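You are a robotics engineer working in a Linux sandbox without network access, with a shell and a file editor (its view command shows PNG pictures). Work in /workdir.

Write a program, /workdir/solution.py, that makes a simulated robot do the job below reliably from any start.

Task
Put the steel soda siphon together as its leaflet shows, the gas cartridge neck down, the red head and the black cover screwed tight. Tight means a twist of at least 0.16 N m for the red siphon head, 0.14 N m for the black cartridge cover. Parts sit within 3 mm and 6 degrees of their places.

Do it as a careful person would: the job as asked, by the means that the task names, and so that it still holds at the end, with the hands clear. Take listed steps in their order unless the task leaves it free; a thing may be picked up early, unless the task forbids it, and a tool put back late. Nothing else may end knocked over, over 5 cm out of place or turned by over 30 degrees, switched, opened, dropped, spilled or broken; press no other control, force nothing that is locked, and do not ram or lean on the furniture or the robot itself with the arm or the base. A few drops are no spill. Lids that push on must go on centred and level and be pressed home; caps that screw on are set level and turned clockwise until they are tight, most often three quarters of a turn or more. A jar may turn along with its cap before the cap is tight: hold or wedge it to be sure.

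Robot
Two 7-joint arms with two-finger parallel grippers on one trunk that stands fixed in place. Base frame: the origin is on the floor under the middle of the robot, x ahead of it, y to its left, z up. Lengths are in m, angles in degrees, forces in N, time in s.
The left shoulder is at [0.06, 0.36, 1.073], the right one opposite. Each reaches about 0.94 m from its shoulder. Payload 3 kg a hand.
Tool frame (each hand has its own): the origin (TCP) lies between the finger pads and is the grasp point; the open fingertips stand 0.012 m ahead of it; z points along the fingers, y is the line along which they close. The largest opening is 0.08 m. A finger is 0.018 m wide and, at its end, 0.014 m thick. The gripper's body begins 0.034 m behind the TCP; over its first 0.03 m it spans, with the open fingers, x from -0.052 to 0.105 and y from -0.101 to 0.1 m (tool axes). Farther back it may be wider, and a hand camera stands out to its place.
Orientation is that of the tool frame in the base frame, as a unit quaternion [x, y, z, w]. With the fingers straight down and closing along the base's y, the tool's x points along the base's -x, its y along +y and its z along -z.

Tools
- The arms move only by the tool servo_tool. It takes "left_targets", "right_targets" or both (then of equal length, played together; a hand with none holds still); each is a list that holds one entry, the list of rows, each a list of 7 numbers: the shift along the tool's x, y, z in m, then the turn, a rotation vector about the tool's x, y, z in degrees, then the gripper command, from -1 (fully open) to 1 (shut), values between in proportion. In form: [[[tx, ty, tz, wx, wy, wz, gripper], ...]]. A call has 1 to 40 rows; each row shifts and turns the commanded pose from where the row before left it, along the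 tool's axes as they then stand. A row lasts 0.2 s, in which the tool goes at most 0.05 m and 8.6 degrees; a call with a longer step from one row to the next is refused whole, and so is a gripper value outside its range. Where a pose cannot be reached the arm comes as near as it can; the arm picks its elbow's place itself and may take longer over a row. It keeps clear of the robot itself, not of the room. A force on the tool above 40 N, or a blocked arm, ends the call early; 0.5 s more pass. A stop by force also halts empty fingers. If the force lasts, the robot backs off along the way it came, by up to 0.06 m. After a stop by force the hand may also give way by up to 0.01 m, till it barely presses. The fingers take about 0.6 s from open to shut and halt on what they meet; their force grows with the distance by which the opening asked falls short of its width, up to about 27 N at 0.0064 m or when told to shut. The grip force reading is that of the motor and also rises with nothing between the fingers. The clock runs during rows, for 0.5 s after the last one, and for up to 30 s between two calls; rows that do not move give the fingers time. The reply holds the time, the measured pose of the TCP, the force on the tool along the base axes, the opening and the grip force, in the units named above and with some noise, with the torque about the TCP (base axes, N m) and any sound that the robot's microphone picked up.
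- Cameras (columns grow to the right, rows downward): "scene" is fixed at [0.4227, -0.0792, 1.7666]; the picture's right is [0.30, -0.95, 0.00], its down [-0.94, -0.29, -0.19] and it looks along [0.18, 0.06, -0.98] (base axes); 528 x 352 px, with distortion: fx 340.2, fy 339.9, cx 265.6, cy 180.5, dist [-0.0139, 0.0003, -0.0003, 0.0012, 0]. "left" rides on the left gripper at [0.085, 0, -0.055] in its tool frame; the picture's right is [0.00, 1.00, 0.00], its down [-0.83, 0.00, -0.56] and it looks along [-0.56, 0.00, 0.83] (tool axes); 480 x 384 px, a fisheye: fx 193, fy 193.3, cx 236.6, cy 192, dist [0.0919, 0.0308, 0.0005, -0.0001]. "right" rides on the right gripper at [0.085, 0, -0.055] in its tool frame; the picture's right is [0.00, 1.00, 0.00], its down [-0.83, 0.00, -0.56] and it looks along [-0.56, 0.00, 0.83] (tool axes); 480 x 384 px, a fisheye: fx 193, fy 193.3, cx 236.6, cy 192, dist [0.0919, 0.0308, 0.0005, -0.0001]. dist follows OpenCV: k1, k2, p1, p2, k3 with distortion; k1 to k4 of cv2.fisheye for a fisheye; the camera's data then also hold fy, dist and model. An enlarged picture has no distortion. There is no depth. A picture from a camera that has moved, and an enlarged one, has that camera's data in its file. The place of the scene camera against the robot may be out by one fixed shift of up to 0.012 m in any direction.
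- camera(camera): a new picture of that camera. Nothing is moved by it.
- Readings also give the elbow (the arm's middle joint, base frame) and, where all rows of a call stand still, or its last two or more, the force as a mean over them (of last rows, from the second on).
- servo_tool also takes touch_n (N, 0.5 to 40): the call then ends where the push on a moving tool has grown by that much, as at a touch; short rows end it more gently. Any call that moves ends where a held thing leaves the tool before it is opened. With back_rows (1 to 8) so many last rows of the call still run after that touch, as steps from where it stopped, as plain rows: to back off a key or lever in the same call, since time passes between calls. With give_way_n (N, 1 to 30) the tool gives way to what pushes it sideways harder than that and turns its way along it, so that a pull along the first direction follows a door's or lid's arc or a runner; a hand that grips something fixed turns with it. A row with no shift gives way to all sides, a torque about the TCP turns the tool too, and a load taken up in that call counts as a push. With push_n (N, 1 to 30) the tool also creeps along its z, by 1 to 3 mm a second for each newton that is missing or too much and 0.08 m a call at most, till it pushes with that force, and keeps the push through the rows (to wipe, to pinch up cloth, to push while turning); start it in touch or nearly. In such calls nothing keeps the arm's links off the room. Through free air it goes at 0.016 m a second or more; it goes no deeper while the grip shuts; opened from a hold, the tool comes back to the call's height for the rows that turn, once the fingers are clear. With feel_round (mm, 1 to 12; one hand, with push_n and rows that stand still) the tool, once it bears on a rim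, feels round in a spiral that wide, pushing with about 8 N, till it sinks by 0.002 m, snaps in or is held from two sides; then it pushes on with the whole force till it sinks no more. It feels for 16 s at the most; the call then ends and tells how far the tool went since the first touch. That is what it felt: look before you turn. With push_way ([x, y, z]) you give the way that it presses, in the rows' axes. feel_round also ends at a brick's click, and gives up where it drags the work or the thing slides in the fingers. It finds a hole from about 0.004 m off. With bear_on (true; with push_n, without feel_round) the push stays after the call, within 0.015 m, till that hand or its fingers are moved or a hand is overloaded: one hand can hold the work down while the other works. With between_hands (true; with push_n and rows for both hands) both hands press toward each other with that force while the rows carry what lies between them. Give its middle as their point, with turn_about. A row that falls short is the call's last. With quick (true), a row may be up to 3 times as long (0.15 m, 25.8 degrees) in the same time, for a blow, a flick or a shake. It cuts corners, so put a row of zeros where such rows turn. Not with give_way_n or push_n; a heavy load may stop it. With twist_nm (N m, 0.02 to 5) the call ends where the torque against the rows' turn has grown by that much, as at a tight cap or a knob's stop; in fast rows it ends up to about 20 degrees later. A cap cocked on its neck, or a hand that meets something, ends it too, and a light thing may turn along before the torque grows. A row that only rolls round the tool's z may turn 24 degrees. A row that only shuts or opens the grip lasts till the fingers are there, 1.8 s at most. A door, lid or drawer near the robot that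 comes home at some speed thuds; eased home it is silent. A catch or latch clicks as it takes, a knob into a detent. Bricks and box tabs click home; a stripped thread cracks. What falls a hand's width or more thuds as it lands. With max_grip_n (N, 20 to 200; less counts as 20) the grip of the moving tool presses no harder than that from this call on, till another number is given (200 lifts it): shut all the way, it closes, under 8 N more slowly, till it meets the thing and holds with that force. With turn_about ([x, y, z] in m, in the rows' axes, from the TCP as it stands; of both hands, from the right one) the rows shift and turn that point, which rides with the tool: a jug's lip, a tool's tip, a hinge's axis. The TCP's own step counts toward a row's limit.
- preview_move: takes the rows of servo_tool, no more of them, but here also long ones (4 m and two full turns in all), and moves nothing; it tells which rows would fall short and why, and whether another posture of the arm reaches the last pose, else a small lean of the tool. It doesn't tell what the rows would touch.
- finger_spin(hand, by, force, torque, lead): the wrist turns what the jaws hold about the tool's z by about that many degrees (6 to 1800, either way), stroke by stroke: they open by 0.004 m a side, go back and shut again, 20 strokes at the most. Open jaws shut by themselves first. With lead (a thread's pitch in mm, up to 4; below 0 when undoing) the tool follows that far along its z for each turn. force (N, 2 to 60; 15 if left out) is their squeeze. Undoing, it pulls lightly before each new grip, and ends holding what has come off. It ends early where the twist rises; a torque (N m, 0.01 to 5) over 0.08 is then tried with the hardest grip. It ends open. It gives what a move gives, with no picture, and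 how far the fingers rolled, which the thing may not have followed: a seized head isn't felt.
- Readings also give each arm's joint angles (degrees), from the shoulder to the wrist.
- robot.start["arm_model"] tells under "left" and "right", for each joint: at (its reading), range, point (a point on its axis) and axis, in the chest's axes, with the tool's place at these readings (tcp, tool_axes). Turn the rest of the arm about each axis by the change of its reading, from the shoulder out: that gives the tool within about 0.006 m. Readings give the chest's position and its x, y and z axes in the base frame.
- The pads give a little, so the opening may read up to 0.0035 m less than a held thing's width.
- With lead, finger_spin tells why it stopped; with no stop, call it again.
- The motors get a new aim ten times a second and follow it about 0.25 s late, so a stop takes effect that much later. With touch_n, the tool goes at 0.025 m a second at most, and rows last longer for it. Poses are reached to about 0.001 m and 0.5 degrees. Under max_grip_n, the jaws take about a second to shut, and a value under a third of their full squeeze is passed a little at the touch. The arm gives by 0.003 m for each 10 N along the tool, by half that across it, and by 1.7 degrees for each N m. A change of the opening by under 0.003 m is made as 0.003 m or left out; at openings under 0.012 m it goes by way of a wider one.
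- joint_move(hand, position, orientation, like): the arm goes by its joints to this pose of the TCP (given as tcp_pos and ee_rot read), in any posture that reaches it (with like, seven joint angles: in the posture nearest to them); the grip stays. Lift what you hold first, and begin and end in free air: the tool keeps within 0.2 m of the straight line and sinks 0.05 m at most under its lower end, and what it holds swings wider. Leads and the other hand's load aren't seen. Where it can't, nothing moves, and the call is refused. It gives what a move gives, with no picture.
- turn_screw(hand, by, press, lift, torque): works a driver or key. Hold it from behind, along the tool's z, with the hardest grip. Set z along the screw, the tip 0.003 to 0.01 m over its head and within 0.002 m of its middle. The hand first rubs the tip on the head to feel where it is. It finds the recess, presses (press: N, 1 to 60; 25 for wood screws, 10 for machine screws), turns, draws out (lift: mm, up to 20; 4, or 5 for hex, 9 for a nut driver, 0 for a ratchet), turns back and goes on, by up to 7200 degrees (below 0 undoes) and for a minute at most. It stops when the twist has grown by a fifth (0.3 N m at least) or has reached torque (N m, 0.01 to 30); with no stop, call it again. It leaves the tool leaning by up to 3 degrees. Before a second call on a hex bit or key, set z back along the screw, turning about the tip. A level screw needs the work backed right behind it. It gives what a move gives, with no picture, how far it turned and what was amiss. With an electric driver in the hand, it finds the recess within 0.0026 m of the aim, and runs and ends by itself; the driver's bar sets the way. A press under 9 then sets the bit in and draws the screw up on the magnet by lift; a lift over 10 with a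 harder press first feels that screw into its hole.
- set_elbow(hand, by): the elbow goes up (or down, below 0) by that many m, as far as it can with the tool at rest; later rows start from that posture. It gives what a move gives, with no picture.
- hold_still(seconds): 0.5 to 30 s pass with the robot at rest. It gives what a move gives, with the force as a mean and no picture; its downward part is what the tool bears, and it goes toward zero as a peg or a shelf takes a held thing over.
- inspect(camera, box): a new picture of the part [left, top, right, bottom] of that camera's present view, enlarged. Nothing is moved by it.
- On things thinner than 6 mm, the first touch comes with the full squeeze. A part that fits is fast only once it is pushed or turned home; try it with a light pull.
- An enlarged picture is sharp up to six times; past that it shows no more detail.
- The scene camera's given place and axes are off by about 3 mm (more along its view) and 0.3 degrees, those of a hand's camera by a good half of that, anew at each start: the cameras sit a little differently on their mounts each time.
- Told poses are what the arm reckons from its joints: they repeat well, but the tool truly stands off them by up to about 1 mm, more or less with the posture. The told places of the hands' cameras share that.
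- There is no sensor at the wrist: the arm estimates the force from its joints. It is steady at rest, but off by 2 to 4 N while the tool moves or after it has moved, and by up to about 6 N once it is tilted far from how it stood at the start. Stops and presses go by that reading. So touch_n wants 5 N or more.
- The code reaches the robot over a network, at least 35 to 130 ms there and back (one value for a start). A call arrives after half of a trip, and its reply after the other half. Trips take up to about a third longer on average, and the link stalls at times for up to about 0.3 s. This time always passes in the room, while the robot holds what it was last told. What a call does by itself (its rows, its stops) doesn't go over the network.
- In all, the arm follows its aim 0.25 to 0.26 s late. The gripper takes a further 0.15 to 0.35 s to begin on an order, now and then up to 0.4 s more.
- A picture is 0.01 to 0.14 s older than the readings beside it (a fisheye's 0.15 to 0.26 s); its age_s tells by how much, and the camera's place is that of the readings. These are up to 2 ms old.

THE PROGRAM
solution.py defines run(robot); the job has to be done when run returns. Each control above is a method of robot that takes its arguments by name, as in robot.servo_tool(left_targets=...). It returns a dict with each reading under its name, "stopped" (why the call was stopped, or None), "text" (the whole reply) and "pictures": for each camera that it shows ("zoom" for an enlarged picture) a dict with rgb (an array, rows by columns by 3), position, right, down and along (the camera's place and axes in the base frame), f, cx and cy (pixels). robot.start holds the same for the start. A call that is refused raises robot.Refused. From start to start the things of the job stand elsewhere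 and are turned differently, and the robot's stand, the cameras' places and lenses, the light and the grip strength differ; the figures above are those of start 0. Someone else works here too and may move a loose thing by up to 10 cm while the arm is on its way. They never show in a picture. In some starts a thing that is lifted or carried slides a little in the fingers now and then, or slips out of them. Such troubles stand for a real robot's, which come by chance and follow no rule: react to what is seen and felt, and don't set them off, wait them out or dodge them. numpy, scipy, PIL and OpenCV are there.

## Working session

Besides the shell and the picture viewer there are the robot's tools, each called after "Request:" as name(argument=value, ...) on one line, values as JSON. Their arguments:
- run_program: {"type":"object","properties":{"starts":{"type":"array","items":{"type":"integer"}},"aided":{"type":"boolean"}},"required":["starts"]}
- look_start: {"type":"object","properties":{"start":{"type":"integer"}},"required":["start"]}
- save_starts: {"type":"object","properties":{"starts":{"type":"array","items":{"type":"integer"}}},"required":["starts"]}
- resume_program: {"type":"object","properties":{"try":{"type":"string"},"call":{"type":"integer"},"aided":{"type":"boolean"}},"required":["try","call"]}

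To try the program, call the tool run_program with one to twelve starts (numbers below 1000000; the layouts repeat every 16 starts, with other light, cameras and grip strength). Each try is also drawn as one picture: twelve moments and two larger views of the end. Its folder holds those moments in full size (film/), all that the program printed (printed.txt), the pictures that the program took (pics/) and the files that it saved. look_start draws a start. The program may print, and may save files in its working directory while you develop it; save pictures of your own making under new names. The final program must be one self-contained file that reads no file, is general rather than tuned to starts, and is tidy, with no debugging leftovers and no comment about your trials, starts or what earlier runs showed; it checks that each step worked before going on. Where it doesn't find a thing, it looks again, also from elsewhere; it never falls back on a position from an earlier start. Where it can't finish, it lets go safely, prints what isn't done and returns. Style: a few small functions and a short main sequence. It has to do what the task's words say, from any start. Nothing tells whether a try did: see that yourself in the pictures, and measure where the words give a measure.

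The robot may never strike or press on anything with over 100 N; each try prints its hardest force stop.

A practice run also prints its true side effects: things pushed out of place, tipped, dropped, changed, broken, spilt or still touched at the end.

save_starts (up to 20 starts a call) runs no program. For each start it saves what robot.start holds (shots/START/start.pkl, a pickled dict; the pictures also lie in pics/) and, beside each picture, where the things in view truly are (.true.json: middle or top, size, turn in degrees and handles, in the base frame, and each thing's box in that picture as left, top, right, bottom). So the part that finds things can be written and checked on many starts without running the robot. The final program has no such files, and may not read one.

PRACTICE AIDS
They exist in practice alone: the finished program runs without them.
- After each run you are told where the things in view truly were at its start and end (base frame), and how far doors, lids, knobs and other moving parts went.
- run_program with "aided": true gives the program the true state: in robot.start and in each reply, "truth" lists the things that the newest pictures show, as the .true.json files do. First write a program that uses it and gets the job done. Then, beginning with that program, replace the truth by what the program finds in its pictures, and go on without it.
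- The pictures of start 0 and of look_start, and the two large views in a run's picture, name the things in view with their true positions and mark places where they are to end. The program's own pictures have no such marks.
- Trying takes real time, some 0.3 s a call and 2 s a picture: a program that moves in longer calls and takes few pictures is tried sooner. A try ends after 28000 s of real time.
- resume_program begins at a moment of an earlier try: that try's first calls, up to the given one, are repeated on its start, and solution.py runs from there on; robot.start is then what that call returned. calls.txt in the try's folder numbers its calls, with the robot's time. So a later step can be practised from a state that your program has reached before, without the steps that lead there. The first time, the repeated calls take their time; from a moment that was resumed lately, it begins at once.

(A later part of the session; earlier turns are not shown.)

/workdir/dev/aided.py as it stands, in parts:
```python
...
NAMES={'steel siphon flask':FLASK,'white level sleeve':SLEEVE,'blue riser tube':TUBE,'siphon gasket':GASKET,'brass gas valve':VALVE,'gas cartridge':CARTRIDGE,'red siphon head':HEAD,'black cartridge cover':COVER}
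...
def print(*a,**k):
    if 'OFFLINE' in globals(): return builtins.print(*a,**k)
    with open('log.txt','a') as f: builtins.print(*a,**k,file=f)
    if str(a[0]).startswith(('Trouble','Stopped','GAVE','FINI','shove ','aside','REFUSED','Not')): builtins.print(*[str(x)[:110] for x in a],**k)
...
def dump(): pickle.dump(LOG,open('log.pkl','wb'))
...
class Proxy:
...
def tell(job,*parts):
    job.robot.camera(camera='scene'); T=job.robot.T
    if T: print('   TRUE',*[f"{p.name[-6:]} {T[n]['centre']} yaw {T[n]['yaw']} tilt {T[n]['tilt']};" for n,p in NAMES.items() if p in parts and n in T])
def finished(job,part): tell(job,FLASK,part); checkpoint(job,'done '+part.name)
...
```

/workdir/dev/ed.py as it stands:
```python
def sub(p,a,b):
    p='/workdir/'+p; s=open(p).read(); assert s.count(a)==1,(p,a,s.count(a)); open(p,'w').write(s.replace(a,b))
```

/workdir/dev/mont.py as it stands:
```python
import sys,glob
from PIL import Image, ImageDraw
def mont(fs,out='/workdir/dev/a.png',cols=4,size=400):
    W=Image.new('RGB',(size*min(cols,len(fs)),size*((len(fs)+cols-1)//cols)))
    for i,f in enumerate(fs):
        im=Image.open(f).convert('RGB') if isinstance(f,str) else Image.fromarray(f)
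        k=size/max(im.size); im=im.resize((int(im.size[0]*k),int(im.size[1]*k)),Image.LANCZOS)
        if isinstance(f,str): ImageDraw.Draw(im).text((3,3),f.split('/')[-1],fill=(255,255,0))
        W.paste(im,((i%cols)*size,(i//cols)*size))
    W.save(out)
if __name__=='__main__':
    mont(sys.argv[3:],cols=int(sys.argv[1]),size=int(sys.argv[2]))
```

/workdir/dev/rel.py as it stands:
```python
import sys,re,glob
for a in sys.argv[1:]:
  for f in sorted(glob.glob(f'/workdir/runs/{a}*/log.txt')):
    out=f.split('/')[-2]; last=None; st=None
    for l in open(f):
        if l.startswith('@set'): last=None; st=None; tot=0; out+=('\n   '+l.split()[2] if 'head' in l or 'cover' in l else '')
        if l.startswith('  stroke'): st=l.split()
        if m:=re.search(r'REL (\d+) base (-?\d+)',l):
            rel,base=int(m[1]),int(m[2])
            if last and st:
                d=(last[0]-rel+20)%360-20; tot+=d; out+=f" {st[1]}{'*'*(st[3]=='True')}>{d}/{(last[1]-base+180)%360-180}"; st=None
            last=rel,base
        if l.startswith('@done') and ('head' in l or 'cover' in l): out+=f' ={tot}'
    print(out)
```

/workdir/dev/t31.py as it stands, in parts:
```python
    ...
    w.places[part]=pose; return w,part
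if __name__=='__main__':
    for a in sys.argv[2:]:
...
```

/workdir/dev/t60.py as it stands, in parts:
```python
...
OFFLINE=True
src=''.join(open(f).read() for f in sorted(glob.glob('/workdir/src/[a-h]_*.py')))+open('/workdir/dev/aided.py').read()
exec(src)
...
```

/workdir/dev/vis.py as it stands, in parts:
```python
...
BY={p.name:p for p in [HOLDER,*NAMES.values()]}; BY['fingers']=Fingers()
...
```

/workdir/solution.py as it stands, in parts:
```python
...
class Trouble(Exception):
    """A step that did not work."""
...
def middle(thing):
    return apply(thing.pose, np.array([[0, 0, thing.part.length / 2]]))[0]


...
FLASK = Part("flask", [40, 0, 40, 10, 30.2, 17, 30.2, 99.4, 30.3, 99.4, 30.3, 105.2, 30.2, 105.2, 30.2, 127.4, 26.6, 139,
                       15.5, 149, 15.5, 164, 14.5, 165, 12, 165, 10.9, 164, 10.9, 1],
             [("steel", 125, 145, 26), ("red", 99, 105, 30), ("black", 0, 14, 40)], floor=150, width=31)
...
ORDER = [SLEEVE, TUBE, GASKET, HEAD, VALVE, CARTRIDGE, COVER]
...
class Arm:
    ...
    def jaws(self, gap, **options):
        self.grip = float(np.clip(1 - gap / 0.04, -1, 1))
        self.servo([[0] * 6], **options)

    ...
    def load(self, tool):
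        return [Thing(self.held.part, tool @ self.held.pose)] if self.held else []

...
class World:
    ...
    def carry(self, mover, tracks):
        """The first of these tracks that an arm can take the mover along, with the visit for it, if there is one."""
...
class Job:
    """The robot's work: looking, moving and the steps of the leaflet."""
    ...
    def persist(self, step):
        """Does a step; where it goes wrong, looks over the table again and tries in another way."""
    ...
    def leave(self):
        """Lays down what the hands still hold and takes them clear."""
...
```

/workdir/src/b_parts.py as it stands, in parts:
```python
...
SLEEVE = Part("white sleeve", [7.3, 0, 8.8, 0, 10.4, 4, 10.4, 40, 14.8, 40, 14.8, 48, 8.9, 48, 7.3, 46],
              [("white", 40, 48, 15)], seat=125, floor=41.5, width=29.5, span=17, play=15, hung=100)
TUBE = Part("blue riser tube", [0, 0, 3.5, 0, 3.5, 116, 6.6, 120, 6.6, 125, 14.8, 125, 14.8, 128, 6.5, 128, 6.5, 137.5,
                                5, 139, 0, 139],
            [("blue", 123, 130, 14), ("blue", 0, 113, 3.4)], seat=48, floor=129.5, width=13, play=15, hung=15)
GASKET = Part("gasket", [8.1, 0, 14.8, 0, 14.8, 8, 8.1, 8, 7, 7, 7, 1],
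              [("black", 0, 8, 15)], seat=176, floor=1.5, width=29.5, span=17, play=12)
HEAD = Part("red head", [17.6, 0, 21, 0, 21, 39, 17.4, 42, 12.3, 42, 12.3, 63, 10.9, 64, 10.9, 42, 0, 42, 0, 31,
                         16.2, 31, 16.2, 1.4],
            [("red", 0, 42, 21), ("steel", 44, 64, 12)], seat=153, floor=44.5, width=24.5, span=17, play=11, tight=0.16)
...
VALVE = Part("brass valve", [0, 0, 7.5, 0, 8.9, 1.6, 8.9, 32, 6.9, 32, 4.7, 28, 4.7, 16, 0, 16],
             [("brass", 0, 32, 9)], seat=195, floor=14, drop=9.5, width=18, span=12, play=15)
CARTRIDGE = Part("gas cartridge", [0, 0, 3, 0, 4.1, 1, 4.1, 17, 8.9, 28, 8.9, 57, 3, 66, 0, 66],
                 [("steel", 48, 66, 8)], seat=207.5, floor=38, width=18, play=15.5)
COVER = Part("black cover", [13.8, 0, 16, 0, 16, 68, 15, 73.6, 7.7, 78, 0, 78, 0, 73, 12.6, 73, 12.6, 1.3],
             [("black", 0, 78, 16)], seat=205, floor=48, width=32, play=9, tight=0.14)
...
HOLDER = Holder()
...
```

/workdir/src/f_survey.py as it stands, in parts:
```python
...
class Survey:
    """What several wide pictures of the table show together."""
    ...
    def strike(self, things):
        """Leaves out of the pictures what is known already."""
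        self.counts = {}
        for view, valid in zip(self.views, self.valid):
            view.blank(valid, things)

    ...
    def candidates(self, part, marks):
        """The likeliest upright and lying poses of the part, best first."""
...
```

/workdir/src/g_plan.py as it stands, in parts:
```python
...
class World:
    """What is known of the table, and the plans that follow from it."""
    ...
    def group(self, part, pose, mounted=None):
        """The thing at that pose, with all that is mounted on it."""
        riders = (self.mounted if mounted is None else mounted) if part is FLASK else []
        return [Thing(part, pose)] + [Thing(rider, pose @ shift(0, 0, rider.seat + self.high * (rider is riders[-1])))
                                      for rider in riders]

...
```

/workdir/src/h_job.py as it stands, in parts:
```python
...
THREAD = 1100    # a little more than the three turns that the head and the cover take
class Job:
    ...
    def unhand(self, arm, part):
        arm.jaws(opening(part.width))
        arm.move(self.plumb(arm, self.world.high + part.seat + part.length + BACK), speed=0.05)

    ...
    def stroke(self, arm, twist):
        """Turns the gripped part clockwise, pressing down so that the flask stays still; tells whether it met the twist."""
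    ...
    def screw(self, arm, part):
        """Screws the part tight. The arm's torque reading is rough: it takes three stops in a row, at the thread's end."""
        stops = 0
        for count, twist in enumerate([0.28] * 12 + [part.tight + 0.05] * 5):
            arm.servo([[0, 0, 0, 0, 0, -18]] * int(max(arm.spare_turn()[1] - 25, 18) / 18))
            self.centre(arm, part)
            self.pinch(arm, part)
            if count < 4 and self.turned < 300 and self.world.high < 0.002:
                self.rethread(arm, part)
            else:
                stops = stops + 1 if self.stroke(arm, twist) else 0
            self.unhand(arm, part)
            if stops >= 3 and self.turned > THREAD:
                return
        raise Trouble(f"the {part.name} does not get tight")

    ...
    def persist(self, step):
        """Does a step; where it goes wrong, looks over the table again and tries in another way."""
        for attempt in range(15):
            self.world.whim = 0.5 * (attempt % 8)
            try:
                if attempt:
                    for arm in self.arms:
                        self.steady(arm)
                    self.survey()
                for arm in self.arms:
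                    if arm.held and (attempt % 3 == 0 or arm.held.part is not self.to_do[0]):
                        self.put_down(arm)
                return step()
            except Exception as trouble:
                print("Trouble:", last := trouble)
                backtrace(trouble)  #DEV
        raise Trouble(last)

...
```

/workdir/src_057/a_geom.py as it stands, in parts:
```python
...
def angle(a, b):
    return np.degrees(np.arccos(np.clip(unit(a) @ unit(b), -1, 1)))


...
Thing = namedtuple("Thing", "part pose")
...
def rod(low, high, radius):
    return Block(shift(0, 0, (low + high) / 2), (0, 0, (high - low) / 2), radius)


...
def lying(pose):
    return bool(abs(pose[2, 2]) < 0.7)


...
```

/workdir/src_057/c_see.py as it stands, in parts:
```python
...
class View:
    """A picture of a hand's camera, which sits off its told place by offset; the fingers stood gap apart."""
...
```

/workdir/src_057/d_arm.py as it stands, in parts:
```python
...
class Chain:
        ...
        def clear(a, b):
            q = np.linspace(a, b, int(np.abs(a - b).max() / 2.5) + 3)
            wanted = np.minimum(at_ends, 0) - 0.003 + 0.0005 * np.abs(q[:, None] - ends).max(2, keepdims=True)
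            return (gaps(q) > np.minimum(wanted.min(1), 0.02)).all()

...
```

```bash
cd /workdir; python3 dev/rel.py 053 054 056 2>/dev/null | grep -v "^0" | sed 's/^ *//' | grep -v '^head$\|^cover$' | cut -c1-150
```

```text
head 255>266/1 239>251/1 238>251/1 238>251/1 61>62/0 44>0/35 6>0/1 =1081
cover 257>269/1 240>251/1 241>252/0 240>252/0 43>46/-1 19>9/2 1>0/1 =1079
head 245>258/2 244>257/2 235>247/3 235>243/8 79>75/7 32>0/15 20>0/7 =1080
cover 248>261/2 256>269/1 238>250/1 238>250/2 63>49/1 12>-1/13 24>1/7 =1079
head 246>258/1 217>231/-2 245>260/1 236>251/1 76>79/1 7>2/1 13>0/1 =1081
cover 250>262/0 241>252/1 250>262/0 257>268/1 46>36/10 14>0/4 27>-2/13 =1078
head 238>253/0 237>252/2 238>253/0 238>252/1 56>60/1 17>10/8 35>0/25 =1080
cover 257>269/1 241>252/0 241>251/1 241>251/1 47>51/-1 5>6/-6 13>-1/6 =1079
head 254>271/1 246>263/1 237>256/1 238>253/1 29>32/-1 9>5/-2 18>0/17 =1080
cover 256>281/1 249>261/0 36>37/0 257>269/0 228>231/-1 18>2/10 21>-1/4 =1080
head 267>269/2 276>274/5 266>269/1 265>265/4 10>3/7 43>1/36 =1081
head 253>266/4 236>250/2 237>249/2 237>250/2 81>64/12 15>1/14 62>0/58 =1080
cover 266>268/0 275>279/1 265>268/0 260>261/9 13>4/2 20>0/2 =1080
head 252>268/4 236>252/3 232>243/4 167>179/0 125>131/2 15>6/2 =1079
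cover 238>251/1 33>35/-1 247>259/2 238>250/0 239>251/1 18>22/-4 52>12/40 5>-1/6 =1079
head 245>261/0 237>251/1 237>252/0 246>260/2 52>51/3 6>5/2 15>0/10 29>-1/28 62>0/62 =1079
cover 274>277/2 263>267/1 263>270/1 260>264/4 3>1/1 3>1/3 20>-1/17 1>1/1 6>-1/3 22>0/24 =1079
head 255>267/0 238>251/1 239>252/0 238>252/0 62>57/6 56>0/39 78>0/67 =1079
cover 256>269/1 239>253/0 239>253/1 239>252/0 52>53/2 19>-1/20 15>1/13 6>0/6 20>0/18 45>0/47 =1080
head 246>260/1 246>257/3 61>67/-3 245>258/2 235>231/17 24>3/15 20>5/17 18>0/8 17>0/13 =1081
cover 258>266/2 63>65/0 266>278/2 256>266/3 47>49/-1 191>156/33 7>0/0 44>0/40 =1080
head 247>260/2 246>264/4 236>250/2 236>249/3 54>56/1 17>1/18 25>0/23 22>-1/11 18>1/12 =1080
cover 252>268/2 261>270/0 243>250/2 250>259/2 47>33/14 18>0/2 27>0/9 46>0/22 =1080
head 275>276/2 265>271/1 265>268/1 246>252/0 18>9/9 29>3/18 18>1/11 =1080
cover 260>269/2 260>270/0 259>271/1 241>250/2 248>20/-120 11>-1/6 70>0/71 256>1/-98 22>-1/19 10>0/0 3>0/-2 =1079
head 245>262/0 237>250/2 237>250/2 237>250/2 68>65/7 20>4/5 13>-1/0 7>0/1 16>1/12 48>-1/37 =1080
cover 255>260/1 272>277/2 262>269/1 260>262/8 34>12/5 10>0/7 44>0/31 =1080
head 261>270/2 261>268/1 261>268/3 260>258/4 41>17/19 52>-1/38 73>0/58 =1080
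cover 264>267/2 255>258/2 263>270/2 262>267/2 35>18/14 1>-1/-3 7>1/4 6>0/-5 13>0/6 =1080
head 260>268/1 260>270/2 260>268/2 242>248/4 20>15/5 43>10/17 18>1/17 =1080
cover 263>268/1 264>270/1 34>35/0 263>267/2 263>237/34 18>3/5 12>0/7 63>0/57 =1080
```

```bash
cd /workdir; cat > /tmp/e4.py <<'E'
import sys; sys.path.insert(0,'/workdir/dev')
from ed import sub
H='src/h_job.py'
sub(H,'''        stops = 0
        for count''','''        stops = []   # how far it had been turned before each of them
        for count''')
sub(H,'''                stops = stops + 1 if self.stroke(arm, twist) else 0
            self.unhand(arm, part)
            if stops >= 3 and self.turned > THREAD:
''','''                stops.append(self.turned)
                if not self.stroke(arm, twist):
                    stops.clear()
            self.unhand(arm, part)
            if len(stops) >= 3 and (self.turned > THREAD or self.turned - stops[-3] < 45):
''')
E
python3 /tmp/e4.py; cat dev/m8.py; cat src/d_arm.py | sed -n 1,60p
```

```text
def run(robot):
    job=Job(Proxy(robot)); todo=[SLEEVE,TUBE]; place=job.place
    def faulty(arm):
        part=arm.held.part
        if part in todo:
            todo.remove(part); w=job.world
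            sp=w.space(w.things(),0); cost=-np.minimum(sp,0.06)-0.3*np.minimum(w.clutter.inland,0.16)+0.01*w.awkward(GRID); spot=GRID.reshape(-1,3)[cost.argmin()]
            now=middle(arm.load(arm.pose)[0]); arm.move(shift(*(spot-now)[:2],0)@arm.pose,speed=0.08)
            arm.jaws(opening(part.width)); job.robot.hold_still(seconds=2); tell(job,part); raise Trouble('own drop')
        return place(arm)
    job.place=faulty
    try:
        job.persist(job.prepare)
        while job.to_do[0] is not GASKET:
            job.persist(job.mount); job.persist(job.put_back); finished(job,job.world.mounted[-1])
    except Trouble as e: print('Stopped',e)
    job.leave(); print('FINISHED'); dump()

# ---------------------------------------------------------------- collisions and reach

def clearances(room, spheres):
    """For each set of spheres (x, y, z, r), the least gap to each thing in the room; wide gaps only roughly."""
    centres = spheres[..., :3].mean(-2)
    reach = (np.linalg.norm(spheres[..., :3] - centres[..., None, :], axis=-1) + spheres[..., 3]).max(-1)
    gaps = np.stack([block.distance(centres) - reach for block in room])
    for block, gap in zip(room, gaps):
        near = spheres[gap < 0.04]
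        gap[gap < 0.04] = (block.distance(near[..., :3]) - near[..., 3]).min(-1)
    return np.moveaxis(gaps, 0, -1)


def crowding(room, spheres):
    """A cost for each set of spheres that grows as they near the room's things, without end where they touch."""
    gaps = clearances(room, spheres)
    return np.where(gaps > 0, np.exp(-np.maximum(gaps, 0) / 0.01), np.inf).sum(-1)


def carried(pose, spheres):
    centres = apply(pose, spheres[:, :3])
    return np.concatenate([centres, np.broadcast_to(spheres[:, 3:], centres[..., :1].shape)], -1)


def fill(low, high, radius, margin=0.0):
    """Spheres that fill a box given in mm."""
    ticks = [np.linspace(a + radius, b - radius, int((b - a) / (1.6 * radius) + 0.8)) for a, b in zip(low, high)]
    return np.array([[*p, radius + margin] for p in itertools.product(*ticks)]) / 1000


PALM = np.vstack([fill((-22, -103, -112), (22, 103, -34), 13, 3),
                  fill((-52, -17, -84), (-28, 17, -44), 10, 4),
                  fill((72, -19, -86), (112, 19, -47), 13, 4),
                  fill((22, -12, -100), (80, 12, -68), 12, 4),
                  fill((-30, -100, -160), (30, 100, -105), 27, 4)])
FINGER = np.vstack([fill((-9, 0, -5), (9, 15, 12.5), 3.6), fill((-11, 10, -34), (11, 27, -5), 7)])


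def hand_spheres(gap, held=None):
    finger = FINGER + [0, gap / 2, 0, 0]
    load = [carried(held.pose, held.part.spheres())] if held else []
    return np.vstack([PALM, finger, finger * [1, -1, 1, 1], *load])


class Chain:
    """The kinematics of one arm, for many postures at once."""
    REST = np.array([25, 15, 0, 100, 0, 70, -45])
    SEEDS = np.array([[25, 20, 0, 90, roll, 70, spin] for roll in (0, 100, -100) for spin in (-150, -45, 60)], float)
    FOREARM = np.array([[0, 0, 60], [0, 75, 62], [60, 85, 48], [120, 80, 48], [180, 40, 68], [250, 0, 72],
                        [320, 0, 75]]) / 1000   # spheres: how far behind and beside the wrist, and their radius

    def __init__(self, model, chest):
        self.at, self.axes = np.array(model["at"]), unit(np.array(model["axis"]))
        self.points = np.array(model["point"]) + chest
        self.low, self.high = np.array(model["range"]).T
        self.tool = frame(model["tcp"] + chest, *np.array(model["tool_axes"])[[2, 0]])
        self.inward = -np.sign(self.points[0, 1])

    def links(self, q):
```

```bash
cd /workdir; cat > dev/m9.py <<'E'
def run(robot):
    """Recovery practice: opens the jaws once on each part, at a random moment of its carry."""
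    job=Job(Proxy(robot)); rng=np.random.default_rng(int(abs(robot.start['left_tcp_pos'][0])*1e6)+7)
    left={p:int(rng.integers(2,12)) for p in ORDER}
    def wrap(arm):
        read=arm.read
        def rd(reply):
            before=arm.pose.copy() if hasattr(arm,'pose') else None; r=read(reply)
            if arm.held and arm.held.part in left and arm.grip>0.9 and np.linalg.norm((arm.pose-before)[:3,3])>0.008:
                part=arm.held.part; left[part]-=1
                if left[part]<=0:
                    del left[part]; at=middle(arm.load(arm.pose)[0]); g=arm.gap
                    arm.jaws(g+0.012); job.robot.hold_still(seconds=2); arm.jaws(0); print('OWN DROP',part.name,at); tell(job,FLASK,part); raise Trouble('own drop '+part.name[-6:])
            return r
        arm.read=rd
    for a in job.arms: wrap(a)
    try:
        job.persist(job.prepare)
        while job.to_do:
            job.persist(job.mount); job.persist(job.put_back); finished(job,job.world.mounted[-1])
    except Trouble as e: print('Stopped',e)
    job.leave(); print('FINISHED',len(job.to_do)); dump()
E
cat src/[a-h]_*.py dev/aided.py dev/m9.py | sed 's/for attempt in range(15)/for attempt in range(7)/; s/str(a\[0\]).startswith((.Trouble.,/str(a[0]).startswith((/' > solution.py; grep -n "startswith((" solution.py
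```

```text
1527:    if str(a[0]).startswith(('Stopped','GAVE','FINI','shove ','aside','REFUSED','Not')): builtins.print(*[str(x)[:110] for x in a],**k)
```

Request:
run_program(starts=[120,121,122,123], aided=true)

```text
start 120: the program ran to its end; ended at 685 s after 692 calls; force stops 0; side effects: none; picture: runs/061_start120/film.png
truly, at the start (base frame, m): steel siphon flask middle [0.814, -0.147, 0.822], turned -171.0 degrees; white level sleeve middle [0.728, 0.085, 0.864], turned -125.0 degrees; blue riser tube middle [0.774, 0.054, 0.824], turned -125.0 degrees; siphon gasket middle [0.56, -0.157, 0.744], turned 108.0 degrees; brass gas valve middle [0.666, -0.045, 0.756], turned -84.0 degrees; gas cartridge middle [0.582, 0.065, 0.773], turned -132.0 degrees; red siphon head middle [0.602, -0.066, 0.76], turned -91.0 degrees; black cartridge cover middle [0.638, -0.226, 0.756], turned -92.0 degrees; empanada middle [0.647, 0.225, 0.759], turned -86.0 degrees; empanada middle [0.73, 0.225, 0.759], turned -93.0 degrees; baking tray middle [0.725, 0.225, 0.745], turned -90.0 degrees; tube holder middle [0.751, 0.069, 0.81], turned -125.0 degrees; empanada middle [0.813, 0.225, 0.759], turned -88.0 degrees; empanada box inner wall middle [0.725, 0.343, 0.741], turned to 0.0 degrees (shut 90.0, open 0.0); empanada box wall top middle [0.725, 0.368, 0.741], turned to -0.0 degrees (shut 90.0, open 0.0); empanada box left front ear middle [0.596, 0.392, 0.741], turned to -0.0 degrees (shut 90.0, open 0.0)
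truly, at the end (base frame, m): steel siphon flask middle [0.754, -0.126, 0.822], turned -165.0 degrees; white level sleeve middle [0.682, -0.007, 0.752], turned -148.0 degrees; blue riser tube middle [0.774, 0.054, 0.824], turned -125.0 degrees; siphon gasket middle [0.56, -0.157, 0.744], turned 108.0 degrees; brass gas valve middle [0.666, -0.045, 0.756], turned -84.0 degrees; gas cartridge middle [0.582, 0.065, 0.773], turned -132.0 degrees; red siphon head middle [0.602, -0.066, 0.76], turned -91.0 degrees; black cartridge cover middle [0.638, -0.226, 0.756], turned -92.0 degrees; empanada box left front ear middle [0.596, 0.392, 0.741], turned to -0.0 degrees (shut 90.0, open 0.0); empanada box left side middle [0.596, 0.493, 0.741], turned to 0.0 degrees (shut 90.0, open 0.0)
truly, parts that move: empanada box inner wall turns from 90 (shut) to 0 (open) degrees: 0 at the start, 0 to 0 on the way, 0 at the end; empanada box wall top turns from 90 (shut) to 0 (open) degrees: -0 at the start, -0 to -0 on the way, -0 at the end; empanada box left front ear turns from 90 (shut) to 0 (open) degrees: -0 at the start, -0 to -0 on the way, -0 at the end; empanada box front wall turns from 90 (shut) to 0 (open) degrees: -0 at the start, -0 to -0 on the way, -0 at the end; empanada box left side turns from 90 (shut) to 0 (open) degrees: 0 at the start, 0 to 0 on the way, 0 at the end
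Stopped the white sleeve is not on the siphon
FINISHED 7

start 121: the program ran to its end; ended at 1788 s after 1224 calls; force stops 0; side effects: ss valve was dropped, not set down; ss head was dropped, not set down; picture: runs/061_start121/film.png
truly, at the start (base frame, m): steel siphon flask middle [0.758, -0.04, 0.822], turned 73.0 degrees; white level sleeve middle [0.778, 0.074, 0.864], turned -85.0 degrees; blue riser tube middle [0.834, 0.079, 0.824], turned -85.0 degrees; siphon gasket middle [0.765, -0.241, 0.744], turned 148.0 degrees; brass gas valve middle [0.644, -0.178, 0.756], turned 51.0 degrees; gas cartridge middle [0.84, -0.196, 0.773], turned -147.0 degrees; red siphon head middle [0.662, 0.024, 0.772], turned -91.0 degrees; black cartridge cover middle [0.776, -0.136, 0.756], turned 14.0 degrees; empanada middle [0.647, 0.275, 0.759], turned -86.0 degrees; empanada middle [0.73, 0.275, 0.759], turned -93.0 degrees; tube holder middle [0.806, 0.076, 0.81], turned -85.0 degrees; cartridge holder middle [0.705, -0.165, 0.753], turned -90.0 degrees; baking tray middle [0.725, 0.275, 0.745], turned -90.0 degrees; empanada middle [0.813, 0.275, 0.759], turned -88.0 degrees; empanada box inner wall middle [0.725, 0.393, 0.741], turned to 0.0 degrees (shut 90.0, open 0.0); empanada box wall top middle [0.725, 0.418, 0.741], turned to -0.0 degrees (shut 90.0, open 0.0)
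truly, at the end (base frame, m): steel siphon flask middle [0.689, 0.136, 0.822], turned -24.0 degrees; brass gas valve middle [0.689, 0.135, 0.951], turned 12.0 degrees; gas cartridge middle [0.689, 0.135, 0.98], turned -159.0 degrees; red siphon head middle [0.692, 0.137, 0.925], turned -158.0 degrees; black cartridge cover middle [0.689, 0.136, 0.984], turned -116.0 degrees; empanada box left front ear middle [0.596, 0.442, 0.741], turned to -0.0 degrees (shut 90.0, open 0.0); empanada box left side middle [0.596, 0.543, 0.741], turned to 0.0 degrees (shut 90.0, open 0.0)
truly, parts that move: empanada box inner wall turns from 90 (shut) to 0 (open) degrees: 0 at the start, 0 to 0 on the way, 0 at the end; empanada box wall top turns from 90 (shut) to 0 (open) degrees: -0 at the start, -0 to -0 on the way, -0 at the end; empanada box left front ear turns from 90 (shut) to 0 (open) degrees: -0 at the start, -0 to -0 on the way, -0 at the end; empanada box left side turns from 90 (shut) to 0 (open) degrees: 0 at the start, 0 to 0 on the way, 0 at the end; empanada box front wall turns from 90 (shut) to 0 (open) degrees: -0 at the start, -0 to -0 on the way, -0 at the end; empanada box right front ear turns from 90 (shut) to 0 (open) degrees: -0 at the start, -0 to -0 on the way, -0 at the end
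aside brass valve left -72 0.032 2.76
aside black cover right -120 0.032 1.68
FINISHED 0

start 122: the program ran to its end; ended at 1189 s after 961 calls; force stops 0; side effects: ss head on the floor; picture: runs/061_start122/film.png
truly, at the start (base frame, m): steel siphon flask middle [0.668, 0.15, 0.822], turned -179.0 degrees; white level sleeve middle [0.792, 0.255, 0.864], turned -115.0 degrees; blue riser tube middle [0.843, 0.231, 0.824], turned -115.0 degrees; siphon gasket middle [0.627, 0.253, 0.744], turned 12.0 degrees; brass gas valve middle [0.772, 0.053, 0.756], turned 7.0 degrees; gas cartridge middle [0.827, 0.108, 0.773], turned 13.0 degrees; red siphon head middle [0.646, -0.093, 0.76], turned -121.0 degrees; black cartridge cover middle [0.649, 0.036, 0.756], turned 103.0 degrees; cartridge holder middle [0.755, -0.015, 0.753], turned -90.0 degrees; empanada middle [0.697, 0.425, 0.759], turned -86.0 degrees; tube holder middle [0.817, 0.243, 0.81], turned -115.0 degrees
truly, at the end (base frame, m): steel siphon flask middle [0.688, 0.191, 0.822], turned -179.0 degrees; white level sleeve middle [0.688, 0.19, 0.889], turned -146.0 degrees; blue riser tube middle [0.687, 0.19, 0.858], turned -137.0 degrees; siphon gasket middle [0.688, 0.19, 0.92], turned 140.0 degrees; brass gas valve middle [0.772, 0.053, 0.756], turned 7.0 degrees; gas cartridge middle [0.827, 0.108, 0.773], turned 13.0 degrees; black cartridge cover middle [0.65, 0.041, 0.756], turned -150.0 degrees
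truly, parts that move: empanada box inner wall turns from 90 (shut) to 0 (open) degrees: 0 at the start, 0 to 0 on the way, 0 at the end; empanada box left front ear turns from 90 (shut) to 0 (open) degrees: -0 at the start, -0 to -0 on the way, -0 at the end; empanada box wall top turns from 90 (shut) to 0 (open) degrees: -0 at the start, -0 to -0 on the way, -0 at the end; empanada box front wall turns from 90 (shut) to 0 (open) degrees: -0 at the start, -0 to -0 on the way, -0 at the end
Stopped the siphon is not where it was
FINISHED 4

start 123: the program ran to its end; ended at 2095 s after 1405 calls; force stops 0; side effects: none; picture: runs/061_start123/film.png
truly, at the start (base frame, m): steel siphon flask middle [0.765, -0.057, 0.822], turned -87.0 degrees; white level sleeve middle [0.747, 0.049, 0.864], turned -92.0 degrees; blue riser tube middle [0.803, 0.048, 0.824], turned -92.0 degrees; siphon gasket middle [0.886, 0.124, 0.744], turned -169.0 degrees; brass gas valve middle [0.61, -0.143, 0.756], turned 39.0 degrees; gas cartridge middle [0.564, 0.055, 0.773], turned -49.0 degrees; red siphon head middle [0.611, -0.041, 0.76], turned 131.0 degrees; black cartridge cover middle [0.652, 0.13, 0.756], turned -48.0 degrees; tube holder middle [0.775, 0.049, 0.81], turned -92.0 degrees; empanada middle [0.647, 0.275, 0.759], turned -86.0 degrees; empanada middle [0.73, 0.275, 0.759], turned -93.0 degrees; baking tray middle [0.725, 0.275, 0.745], turned -90.0 degrees; cartridge holder middle [0.705, -0.165, 0.753], turned -90.0 degrees; empanada middle [0.813, 0.275, 0.759], turned -88.0 degrees; empanada box inner wall middle [0.725, 0.393, 0.741], turned to 0.0 degrees (shut 90.0, open 0.0)
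truly, at the end (base frame, m): steel siphon flask middle [0.718, -0.061, 0.822], turned 164.0 degrees; brass gas valve middle [0.718, -0.062, 0.951], turned 20.0 degrees; gas cartridge middle [0.719, -0.062, 0.98], turned -52.0 degrees; red siphon head middle [0.718, -0.064, 0.925], turned 93.0 degrees; black cartridge cover middle [0.718, -0.061, 0.984], turned 131.0 degrees; empanada box left front ear middle [0.596, 0.442, 0.741], turned to -0.0 degrees (shut 90.0, open 0.0); empanada box left side middle [0.596, 0.543, 0.741], turned to 0.0 degrees (shut 90.0, open 0.0)
truly, parts that move: empanada box inner wall turns from 90 (shut) to 0 (open) degrees: 0 at the start, 0 to 0 on the way, 0 at the end; empanada box wall top turns from 90 (shut) to 0 (open) degrees: -0 at the start, -0 to -0 on the way, -0 at the end; empanada box left front ear turns from 90 (shut) to 0 (open) degrees: -0 at the start, -0 to -0 on the way, -0 at the end; empanada box left side turns from 90 (shut) to 0 (open) degrees: 0 at the start, 0 to 0 on the way, 0 at the end; empanada box front wall turns from 90 (shut) to 0 (open) degrees: -0 at the start, -0 to -0 on the way, -0 at the end; empanada box right front ear turns from 90 (shut) to 0 (open) degrees: -0 at the start, -0 to -0 on the way, -0 at the end
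aside blue riser tube right 105 0.007 5.92
aside red head right 90 0.0245 2.44
aside black cover left 90 0.032 1.03
FINISHED 0
```

```bash
cd /workdir; for s in 120 121 122 123; do echo == $s; grep -A1 "OWN DROP" runs/061_start$s/log.txt | grep -v "^--" | sed 's/TRUE flask.*tilt 0; //' | paste - - | cut -c1-140; grep "^Trouble" runs/061_start$s/log.txt | cut -c10-70 | uniq -c | tr '\n' ';'; echo; done; grep "find white\|TRUE" runs/061_start120/log.txt | head -20
```

```text
== 120
OWN DROP white sleeve [ 0.71 -0.08  0.97]	   sleeve [0.682, -0.007, 0.752] yaw -148.0 tilt 84;
      1 own drop sleeve;      6 the white sleeve is not on the siphon;
== 121
OWN DROP white sleeve [0.68 0.14 0.94]	   sleeve [0.677, 0.141, 0.889] yaw -55.0 tilt 0;
OWN DROP blue riser tube [0.68 0.14 1.02]	   r tube [0.676, 0.142, 0.858] yaw -115.0 tilt 0;
OWN DROP gasket [0.68 0.1  0.97]	   gasket [0.713, 0.061, 0.744] yaw 100.0 tilt 0;
OWN DROP red head [0.7  0.04 1.02]	   d head [0.697, 0.043, 0.772] yaw -89.0 tilt 0;
OWN DROP brass valve [0.67 0.04 1.  ]	    valve [0.7, 0.025, 0.749] yaw 42.0 tilt 91;
OWN DROP gas cartridge [0.68 0.14 1.03]	   tridge [0.684, 0.138, 0.991] yaw -147.0 tilt 0;
OWN DROP black cover [ 0.7  -0.05  1.13]	    cover [0.878, -0.128, 0.756] yaw -109.0 tilt 89;
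      1 own drop sleeve;      1 own drop r tube;      1 own drop gasket;      1 stopped in row 17 (left hand): the held thing left the tool; ;      1 own drop d head;      1 own drop  valve;      1 stopped (left hand): the held thing left the tool; the comman;      1 own drop tridge;      1 own drop  cover;
== 122
OWN DROP white sleeve [0.69 0.19 0.97]	   sleeve [0.688, 0.191, 0.889] yaw -145.0 tilt 0;
OWN DROP blue riser tube [0.84 0.23 1.02]	   r tube [0.842, 0.231, 0.824] yaw -115.0 tilt 0;
OWN DROP gasket [0.69 0.19 0.93]	   gasket [0.689, 0.19, 0.927] yaw -3.0 tilt 0;
OWN DROP red head [ 0.64 -0.04  1.01]	   d head [-0.715, 1.168, 0.02] yaw 92.0 tilt 90;
      1 own drop sleeve;      1 own drop r tube;      1 own drop gasket;      1 stopped in row 3 (left hand): the held thing left the tool; t;      1 own drop d head;      5 the siphon is not where it was;
== 123
OWN DROP white sleeve [0.75 0.05 0.97]	   sleeve [0.746, 0.049, 0.864] yaw -92.0 tilt 0;
OWN DROP blue riser tube [ 0.78 -0.06  1.01]	   r tube [0.835, -0.083, 0.75] yaw 177.0 tilt 85;
OWN DROP gasket [ 0.72 -0.1   0.97]	   gasket [0.632, -0.124, 0.744] yaw -172.0 tilt 180;
OWN DROP red head [ 0.65 -0.05  0.78]	   d head [0.661, -0.054, 0.76] yaw -98.0 tilt 94;
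OWN DROP brass valve [ 0.72 -0.07  0.99]	    valve [0.717, -0.068, 0.951] yaw 23.0 tilt 0;
OWN DROP gas cartridge [ 0.72 -0.07  1.03]	   tridge [0.717, -0.068, 0.991] yaw -48.0 tilt 2;
OWN DROP black cover [0.64 0.13 0.78]	    cover [0.638, 0.146, 0.756] yaw 21.0 tilt 89;
      1 own drop sleeve;      1 own drop r tube;      1 the blue riser tube is not where it was;      2 the fingers did not close on the blue riser tube;      1 own drop gasket;      1 the fingers met something on the way;      1 own drop d head;      1 own drop  valve;      1 own drop tridge;      1 own drop  cover;
  find white sleeve False [0.73 0.08] 0.85
   TRUE flask [0.754, -0.126, 0.822] yaw -165.0 tilt 0; sleeve [0.682, -0.007, 0.752] yaw -148.0 tilt 84;
  find white sleeve True [ 0.65 -0.04] 0.19
  find white sleeve True [0.72 0.02] 0.18
  find white sleeve True [0.67 0.31] 0.22
  find white sleeve True [0.84 0.32] 0.32
  find white sleeve False [0.89 0.29] 0.24
  find white sleeve False [0.9 0.4] 0.3
  find white sleeve False [0.92 0.44] 0.27
  find white sleeve False [ 0.69 -0.01] 0.3
  find white sleeve True [ 0.66 -0.03] 0.34
  find white sleeve True [ 0.67 -0.  ] 0.23
  find white sleeve True [0.86 0.32] 0.21
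  find white sleeve True [0.84 0.33] 0.32
  find white sleeve False [ 1.   -0.34] 0.31
  find white sleeve False [ 0.73 -0.13] 0.26
  find white sleeve False [ 0.69 -0.01] 0.17
  find white sleeve False [0.75 0.34] 0.2
  find white sleeve True [0.98 0.24] 0.23
  find white sleeve True [0.91 0.34] 0.24
```

```bash
cd /workdir/dev; cat t31.py | head -30; grep -l "candidates" *.py; cat vis.py | head -40; ls ../runs/*/survey*.pkl | wc -l
```

```text
# Monte-Carlo: parts that fell or were moved; can the planner fetch them?
from t20 import *
import copy
def fetch(w,part,log):
    for _ in range(7):
        th=Thing(part,w.places[part])
        if v:=w.direct(th): log.append(f'{v.arm.name[0]}{lean(v.held)}/{v.cost:.1f}'); return True
        if not (v:=w.aside(th)) and any(shv(w,m,h,log) for h in (True,False) for m in (FLASK,HOLDER)): continue
        if not (v:=v or w.aside(*w.neighbours(th))): return False
        p=v.held.part; del w.places[p]; opts=[]
        for d,rest in w.rests(v.arm,v.held):
            on=w.direct(rest); opts.append((d.cost+(on.cost if on else 20),rest))
            if cheapest(opts)[0]<0.4*len(opts): break
        c=cheapest(opts); log.append(f'aside {p.name[-4:]} w{v.held.width*1000:.0f} {lean(v.held)}/{v.cost:.1f}>{c and round(float(c[0]),1)}')
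        if not c: return False
        w.places[p]=c[1].pose
    return False
def shv(w,m,h,log):
    with contextlib.redirect_stdout(io.StringIO()): p=w.carry(m,w.shoves(m,h))
    if p:
        st=p[1][-1]*[1,1,0]; w.places[m]=shift(st)@w.places[m]; log.append(f'{m.name[:5]}{np.round(st[:2]*100)}')
        if m is HOLDER: w.borrowed=w.borrowed+st
    return p
def case(a,k):
    rng=np.random.default_rng(int(a)*1000+k)
    f=sorted(glob.glob(f'/workdir/runs/04[34]_start{a}/survey1.pkl'))[-1][:-12]; i=int(rng.integers(0,7)); part=ORDER[i]
    try: job,s=load(f,'done '+ORDER[i-1].name if i else 'survey1')
    except KeyError: return None
    w=job.world
    if part not in w.places: return None
final_057.py
t16.py
import sys,pickle,glob,time,re,os; sys.path[:0]=['/workdir/dev']
from mont import mont
for f in sorted(glob.glob('/workdir/src/[a-h]_*.py')): exec(compile(open(f).read(),f,'exec'))
_plain=fit; OFFLINE=1
exec(compile(open('/workdir/dev/aided.py').read(),'aided','exec')); fit=_plain
BY={p.name:p for p in [HOLDER,*NAMES.values()]}; BY['fingers']=Fingers()
def draw(view,things,others=(),gain=1.3):
    im=(255*np.clip(view.rgb/255*gain,0,1)**0.8).astype(np.uint8).copy()
    for th in things:
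        P,_=th.part.edges(apply(inverse(th.pose),view.eye[None])[0],0.0012); P=apply(th.pose,P); P=P[~view.hidden(P,[*things,*others])]
        for u in view.project(P): cv2.circle(im,(int(u[0]*16),int(u[1]*16)),12,(0,255,0),-1,cv2.LINE_AA,4)
    return im
centre=middle
def loadpic(f):
    import json; from PIL import Image
    d=json.load(open(f.replace('.png','.json'))); d['rgb']=np.array(Image.open(f).convert('RGB')); return d
def entry(e):
    v=View(e['pic'],e['offset']); v.shade=[Block(*b) for b in e['shade']]; T=lambda k:[Thing(BY[n],p) for n,p in e[k]]
    return v,T('things'),T('out'),T('others')
def runlog(r): return pickle.load(open(glob.glob(f'/workdir/runs/{r}*/log.pkl')[0],'rb'))
314
```

```bash
cd /workdir/dev; cat > t61.py <<'E'
# candidate quality for dropped parts on saved surveys
from vis import *
def cases(part,pat='0[456]*'):
    n={p:n for n,p in NAMES.items()}[part]
    for f in sorted(glob.glob(f'/workdir/runs/{pat}/states.pkl')):
        d=f[:-11]
        try: S=pickle.load(open(f,'rb'))
        except Exception: continue
        for tag,s in S.items():
            if not tag.startswith('survey') or tag=='survey1' or not os.path.exists(f'{d}/{tag}.pkl'): continue
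            if any(a[2] for a in s['arms']) or n not in s['T']: continue
            t=s['T'][n]; c=np.array(t['centre'])
            t0=S.get('survey1',{'T':{}})['T'].get(n)
            if not (0.74<c[2]<0.78) or (t0 and np.linalg.norm(c-t0['centre'])<0.004): continue
            if part.name in s['mounted']: continue
            yield d,tag,s,t
def prep(d,tag,s,part):
    sv=Survey([View(e['pic'],e['offset'],0.08) for e in pickle.load(open(f'{d}/{tag}.pkl','rb'))],[[]]*4)
    w=World([]); w.mounted=[BY[m] for m in s['mounted']]; known=[]
    for p in (HOLDER, SLEEVE, TUBE, FLASK, HEAD, COVER, VALVE, GASKET, CARTRIDGE):
        if p is part: break
        if p.name in s['places']:
            known+=w.group(p,s['places'][p.name]); sv.strike(known if p not in (HOLDER,SLEEVE,TUBE) else [])
    return sv
def report(part,sv,s,t,marks):
    c=np.array(t['centre']); got=s['places'].get(part.name); ok=got is not None and np.linalg.norm(middle(Thing(part,got))-c)<0.006
    C=sv.candidates(part,marks); e=[np.linalg.norm((middle(Thing(part,p))-c)[:2])+(lying(p)!=(45<t['tilt']<135)) for p in C]
    if not C: return 'none'
    k=int(np.argmin(e)); a=angle(C[k][:3,2],got[:3,2]) if ok else -1
    return f"#{k} {e[k]*1000:4.0f}mm {min(a,180-a):3.0f}"+('' if ok else ' MISS')
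if __name__=='__main__':
    part=BY[sys.argv[1]]; alts=[part.marks]+[[(c,rod(*np.array(z)/1000)) for c,*z in eval(a)] for a in sys.argv[2:]]
    for d,tag,s,t in cases(part):
        sv=prep(d,tag,s,part); print(d[14:],tag[6:],t['tilt'],*[report(part,sv,s,t,m) for m in alts],sep=' | ',flush=True)
E
time python3 t61.py "white sleeve" "[('white',0,48,12)]" "[('white',0,48,10)]" "[('white',20,48,13)]"
```

```text
056_start101 | 2 | 0 | #1    1mm   0 | #1   76mm   0 | #0   76mm   0 | #5   10mm   0
056_start102 | 2 | 0 | #0    2mm   0 | #2  159mm   0 | #2  159mm   0 | #1    6mm   0
056_start103 | 2 | 0 | #3    3mm   0 | #1  112mm   0 | #0  112mm   0 | #4  113mm   0
056_start108 | 2 | 0 | #0    0mm   0 | #0   97mm   0 | #0   95mm   0 | #1    7mm   0
056_start110 | 2 | 180 | #4    2mm   0 | #1    6mm   0 | #1    6mm   0 | #1    3mm   0
056_start96 | 2 | 0 | #6    1mm   0 | #0  481mm   0 | #2  442mm   0 | #3  211mm   0
061_start120 | 2 | 84 | #1   18mm  -1 MISS | #1    1mm  -1 MISS | #0    1mm  -1 MISS | #1   14mm  -1 MISS
061_start120 | 3 | 84 | #1   17mm  -1 MISS | #1    2mm  -1 MISS | #0    2mm  -1 MISS | #0    4mm  -1 MISS
061_start120 | 4 | 84 | #3  307mm  -1 MISS | #7  419mm  -1 MISS | #7  387mm  -1 MISS | #7  375mm  -1 MISS
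061_start120 | 5 | 84 | #2   20mm  -1 MISS | #1    1mm  -1 MISS | #0    1mm  -1 MISS | #2    7mm  -1 MISS
061_start120 | 6 | 84 | #0   18mm  -1 MISS | #1    1mm  -1 MISS | #0    1mm  -1 MISS | #1   14mm  -1 MISS
061_start120 | 7 | 84 | #1   17mm  -1 MISS | #2    2mm  -1 MISS | #0    2mm  -1 MISS | #0    4mm  -1 MISS
real	0m13.594s
user	0m13.056s
sys	0m0.167s
```

```bash
cd /workdir/dev; for p in "blue riser tube" gasket "red head" "brass valve" "gas cartridge" "black cover"; do echo == $p; python3 t61.py "$p" | sed 's/_start/_/; s/ | /|/g; s/  */ /g' | paste - - - - ; done
```

```text
== blue riser tube
056_101|3|85|#0 2mm 4	056_102|3|85|#0 2mm 2	056_103|3|85|#0 1mm 0	056_108|3|85|#0 1mm 3
056_110|3|85|#0 1mm 0	061_123|3|85|#0 1mm 2	061_123|4|85|#0 2mm 0	061_123|5|85|#0 1mm 1
061_123|6|85|#0 2mm 0			
== gasket
042_64|2|0|#0 1mm 0	043_55|2|0|#0 1mm 0	044_59|2|0|#0 0mm 0	045_61|5|0|#0 1mm 0
045_61|6|0|#0 1mm 0	045_61|7|0|#0 1mm 0	045_61|8|0|#0 1mm 0	045_61|9|0|#0 0mm 0
045_61|10|0|#0 0mm 0	045_61|11|0|#0 0mm 0	045_61|12|0|#0 0mm 0	045_61|13|0|#0 3mm 0
045_64|6|0|#0 3mm 0	045_64|7|0|#0 1mm 0	045_64|8|0|#0 3mm 0	045_64|9|0|#0 1mm 0
045_64|10|0|#0 4mm 0	045_64|11|0|#0 1mm 0	045_64|12|0|#0 1mm 0	045_64|13|0|#0 0mm 0
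048_74|2|0|#0 1mm 0	048_76|2|0|#0 3mm 0	053_93|2|0|#0 3mm 0	054_99|2|0|#0 2mm 0
054_99|3|0|#0 2mm 0	058_112|2|0|#0 3mm 0	058_112|3|0|#0 4mm 0	058_116|2|90|#0 0mm -1 MISS
058_116|3|90|#0 4mm -1 MISS	058_116|4|90|#0 0mm -1 MISS	058_116|5|90|#0 4mm -1 MISS	058_116|6|90|#0 4mm -1 MISS
058_116|7|90|#0 4mm -1 MISS	058_116|8|90|#0 4mm -1 MISS	060_116|3|90|#0 3mm 15	060_116|4|90|#0 1mm 9
060_116|5|90|#0 2mm 3	060_116|9|90|#0 5mm 10	061_121|4|0|#0 2mm 0	061_121|5|0|#0 1mm 0
061_123|7|180|#0 2mm 0	061_123|8|180|#0 2mm 0		
== red head
045_62|5|90|#0 2mm 0	045_62|6|90|#0 2mm 0	045_62|7|90|#0 2mm 0	045_62|8|90|#0 2mm 6
045_62|9|90|#0 2mm 2	045_62|10|90|#0 2mm 2	045_62|11|90|#0 2mm 4	045_64|5|90|#0 4mm 6
045_64|6|90|#0 4mm 6	045_64|7|90|#0 7mm 0	045_64|8|90|#0 4mm 6	045_64|9|90|#0 1mm 1
045_64|10|90|#0 4mm 5	045_64|11|90|#0 4mm 5	045_64|12|90|#0 3mm 3	045_64|13|90|#0 3mm 4
050_85|2|90|#0 5mm 4	053_93|3|90|#0 3mm 1	053_95|2|90|#0 2mm 1	054_109|3|90|#0 7mm 3
054_109|4|90|#0 4mm 1	060_116|3|90|#0 4mm 3	060_116|4|90|#0 1mm 3	060_116|5|90|#0 3mm 3
060_116|9|90|#0 3mm 3	061_121|6|0|#0 4mm 0	061_122|5|89|#0 2mm 0	061_123|9|89|#0 6mm 0
== brass valve
042_53|2|0|#0 2mm 0	044_62|6|91|#0 2mm 4	044_63|3|90|#0 2mm 7	045_61|2|0|#0 1mm 0
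045_61|3|0|#0 1mm 0	045_61|4|0|#0 1mm 0	045_61|5|0|#0 3mm 0	045_61|6|0|#0 0mm 0
045_61|7|0|#0 0mm 0	045_61|8|0|#0 0mm 0	045_61|9|0|#0 0mm 0	045_61|10|90|#0 1mm 1
045_61|11|90|#0 1mm 1	045_61|12|90|#0 1mm 1	045_61|13|90|#0 1mm 1	045_62|2|0|#0 1mm 0
045_62|3|0|#0 1mm 0	045_62|4|0|#0 1mm 0	045_62|5|0|#0 1mm 0	045_62|6|0|#0 1mm 0
045_62|7|0|#0 1mm 0	045_62|8|0|#0 1mm 0	045_62|9|0|#0 1mm 0	045_62|10|0|#0 0mm 0
045_62|11|0|#0 0mm 0	045_64|2|90|#0 1mm 9	045_64|3|90|#0 1mm 3	045_64|4|90|#0 1mm 3
045_64|5|90|#0 2mm 9	045_64|6|90|#0 2mm 3	045_64|7|90|#0 2mm 9	045_64|8|90|#0 1mm 9
045_64|9|90|#0 2mm 9	045_64|10|90|#0 2mm 3	045_64|11|90|#0 2mm 3	045_64|12|91|#0 1mm 7
045_64|13|91|#0 1mm 5	048_75|2|0|#0 1mm 0	050_78|2|0|#0 2mm 0	054_100|2|0|#0 2mm 0
054_105|2|0|#0 2mm 0	054_106|2|0|#0 1mm 0	060_116|3|0|#0 1mm 0	060_116|4|0|#0 1mm 0
060_116|5|0|#0 2mm 0	060_116|9|0|#0 2mm 0	060_116|10|91|#0 1mm 3	061_121|7|91|#0 1mm 4
061_121|8|91|#0 1mm 20			
== gas cartridge
045_61|3|0|#0 0mm 0	045_61|4|0|#0 0mm 0	045_61|5|0|#0 0mm 0	045_61|6|0|#0 0mm 0
045_61|7|0|#0 0mm 0	045_61|8|0|#0 3mm 0	045_61|9|0|#0 0mm 0	045_61|10|0|#0 0mm 0
045_61|11|0|#0 0mm 0	045_61|12|0|#0 0mm 0	045_61|13|0|#0 0mm 0	045_62|3|0|#0 1mm 0
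045_62|4|0|#0 1mm 0	045_62|5|90|#0 9mm -1 MISS	045_62|6|90|#1 6mm 2	045_62|7|90|#1 11mm 22
045_62|8|90|#1 9mm 8	045_62|9|90|#0 4mm -1 MISS	045_62|10|90|#1 9mm 8	045_62|11|90|#1 9mm 4
045_64|3|0|#0 1mm 0	045_64|4|90|#0 7mm 10	045_64|5|90|#0 9mm 2	045_64|6|90|#0 7mm 10
045_64|7|78|#2 25mm -1 MISS	045_64|8|78|#3 146mm -1 MISS	045_64|9|78|#0 148mm -1 MISS	045_64|10|78|#1 146mm -1 MISS
045_64|11|78|#2 25mm -1 MISS	045_64|12|78|#1 148mm -1 MISS	045_64|13|78|#2 148mm -1 MISS	053_93|4|0|#0 2mm 0
053_94|3|0|#0 1mm 0	053_94|4|90|#1 6mm 10	053_94|5|90|#0 8mm -1 MISS	053_94|6|90|#1 9mm 20
053_94|7|90|#0 5mm 1	060_116|3|0|#0 2mm 0	060_116|4|0|#0 2mm 0	060_116|5|0|#0 2mm 0
060_116|9|0|#0 2mm 0	060_116|10|0|#0 2mm 0		
== black cover
044_62|6|90|#0 5mm 3	044_62|7|90|#0 5mm 8	044_62|8|89|#0 3mm 8	044_62|9|89|#0 5mm 2
044_62|10|89|#0 3mm 8	044_62|11|89|#0 3mm 8	044_62|12|89|#0 5mm 3	044_67|3|89|#0 4mm 1
044_69|2|89|#0 2mm 1	044_69|4|89|#0 5mm 6	044_70|4|90|#0 2mm 2	045_61|4|89|#0 3mm 1
045_61|5|89|#0 3mm 1	045_61|6|89|#0 3mm 1	045_61|7|89|#0 3mm 1	045_61|8|89|#0 4mm 0
045_61|9|89|#0 1mm 1	045_61|10|89|#0 1mm 2	045_61|11|89|#0 1mm 1	045_61|12|89|#0 3mm 2
045_61|13|89|#0 3mm 2	045_62|4|89|#0 4mm 4	045_62|5|89|#0 2mm 3	045_62|6|89|#0 2mm 4
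045_62|7|89|#0 2mm 3	045_62|8|89|#0 6mm 6	045_62|9|89|#0 2mm 7	045_62|10|89|#0 6mm 1
045_62|11|89|#0 5mm 1	045_64|4|89|#0 5mm 5	045_64|5|89|#0 3mm 1	045_64|6|89|#0 5mm 5
045_64|7|89|#0 3mm 5	045_64|8|89|#0 4mm 5	045_64|9|89|#0 4mm 5	045_64|10|89|#0 4mm 5
045_64|11|89|#0 3mm 4	045_64|12|89|#0 4mm 1	045_64|13|89|#0 4mm 1	050_79|2|89|#0 2mm 1
054_98|4|90|#0 4mm 2	054_98|5|90|#0 4mm 1	056_101|3|90|#0 4mm 1	059_112|4|89|#0 5mm 0
060_116|3|90|#0 4mm 4	060_116|4|89|#0 4mm 2	060_116|5|89|#0 4mm 2	060_116|9|89|#0 4mm 4
060_116|10|89|#0 4mm 1	061_121|10|89|#0 1mm 1	061_122|6|89|#0 2mm 2	061_122|7|89|#0 2mm 4
061_122|8|89|#0 2mm 2	061_122|9|89|#0 2mm 2	061_122|10|89|#0 2mm 4	061_123|12|89|#0 2mm 1
```

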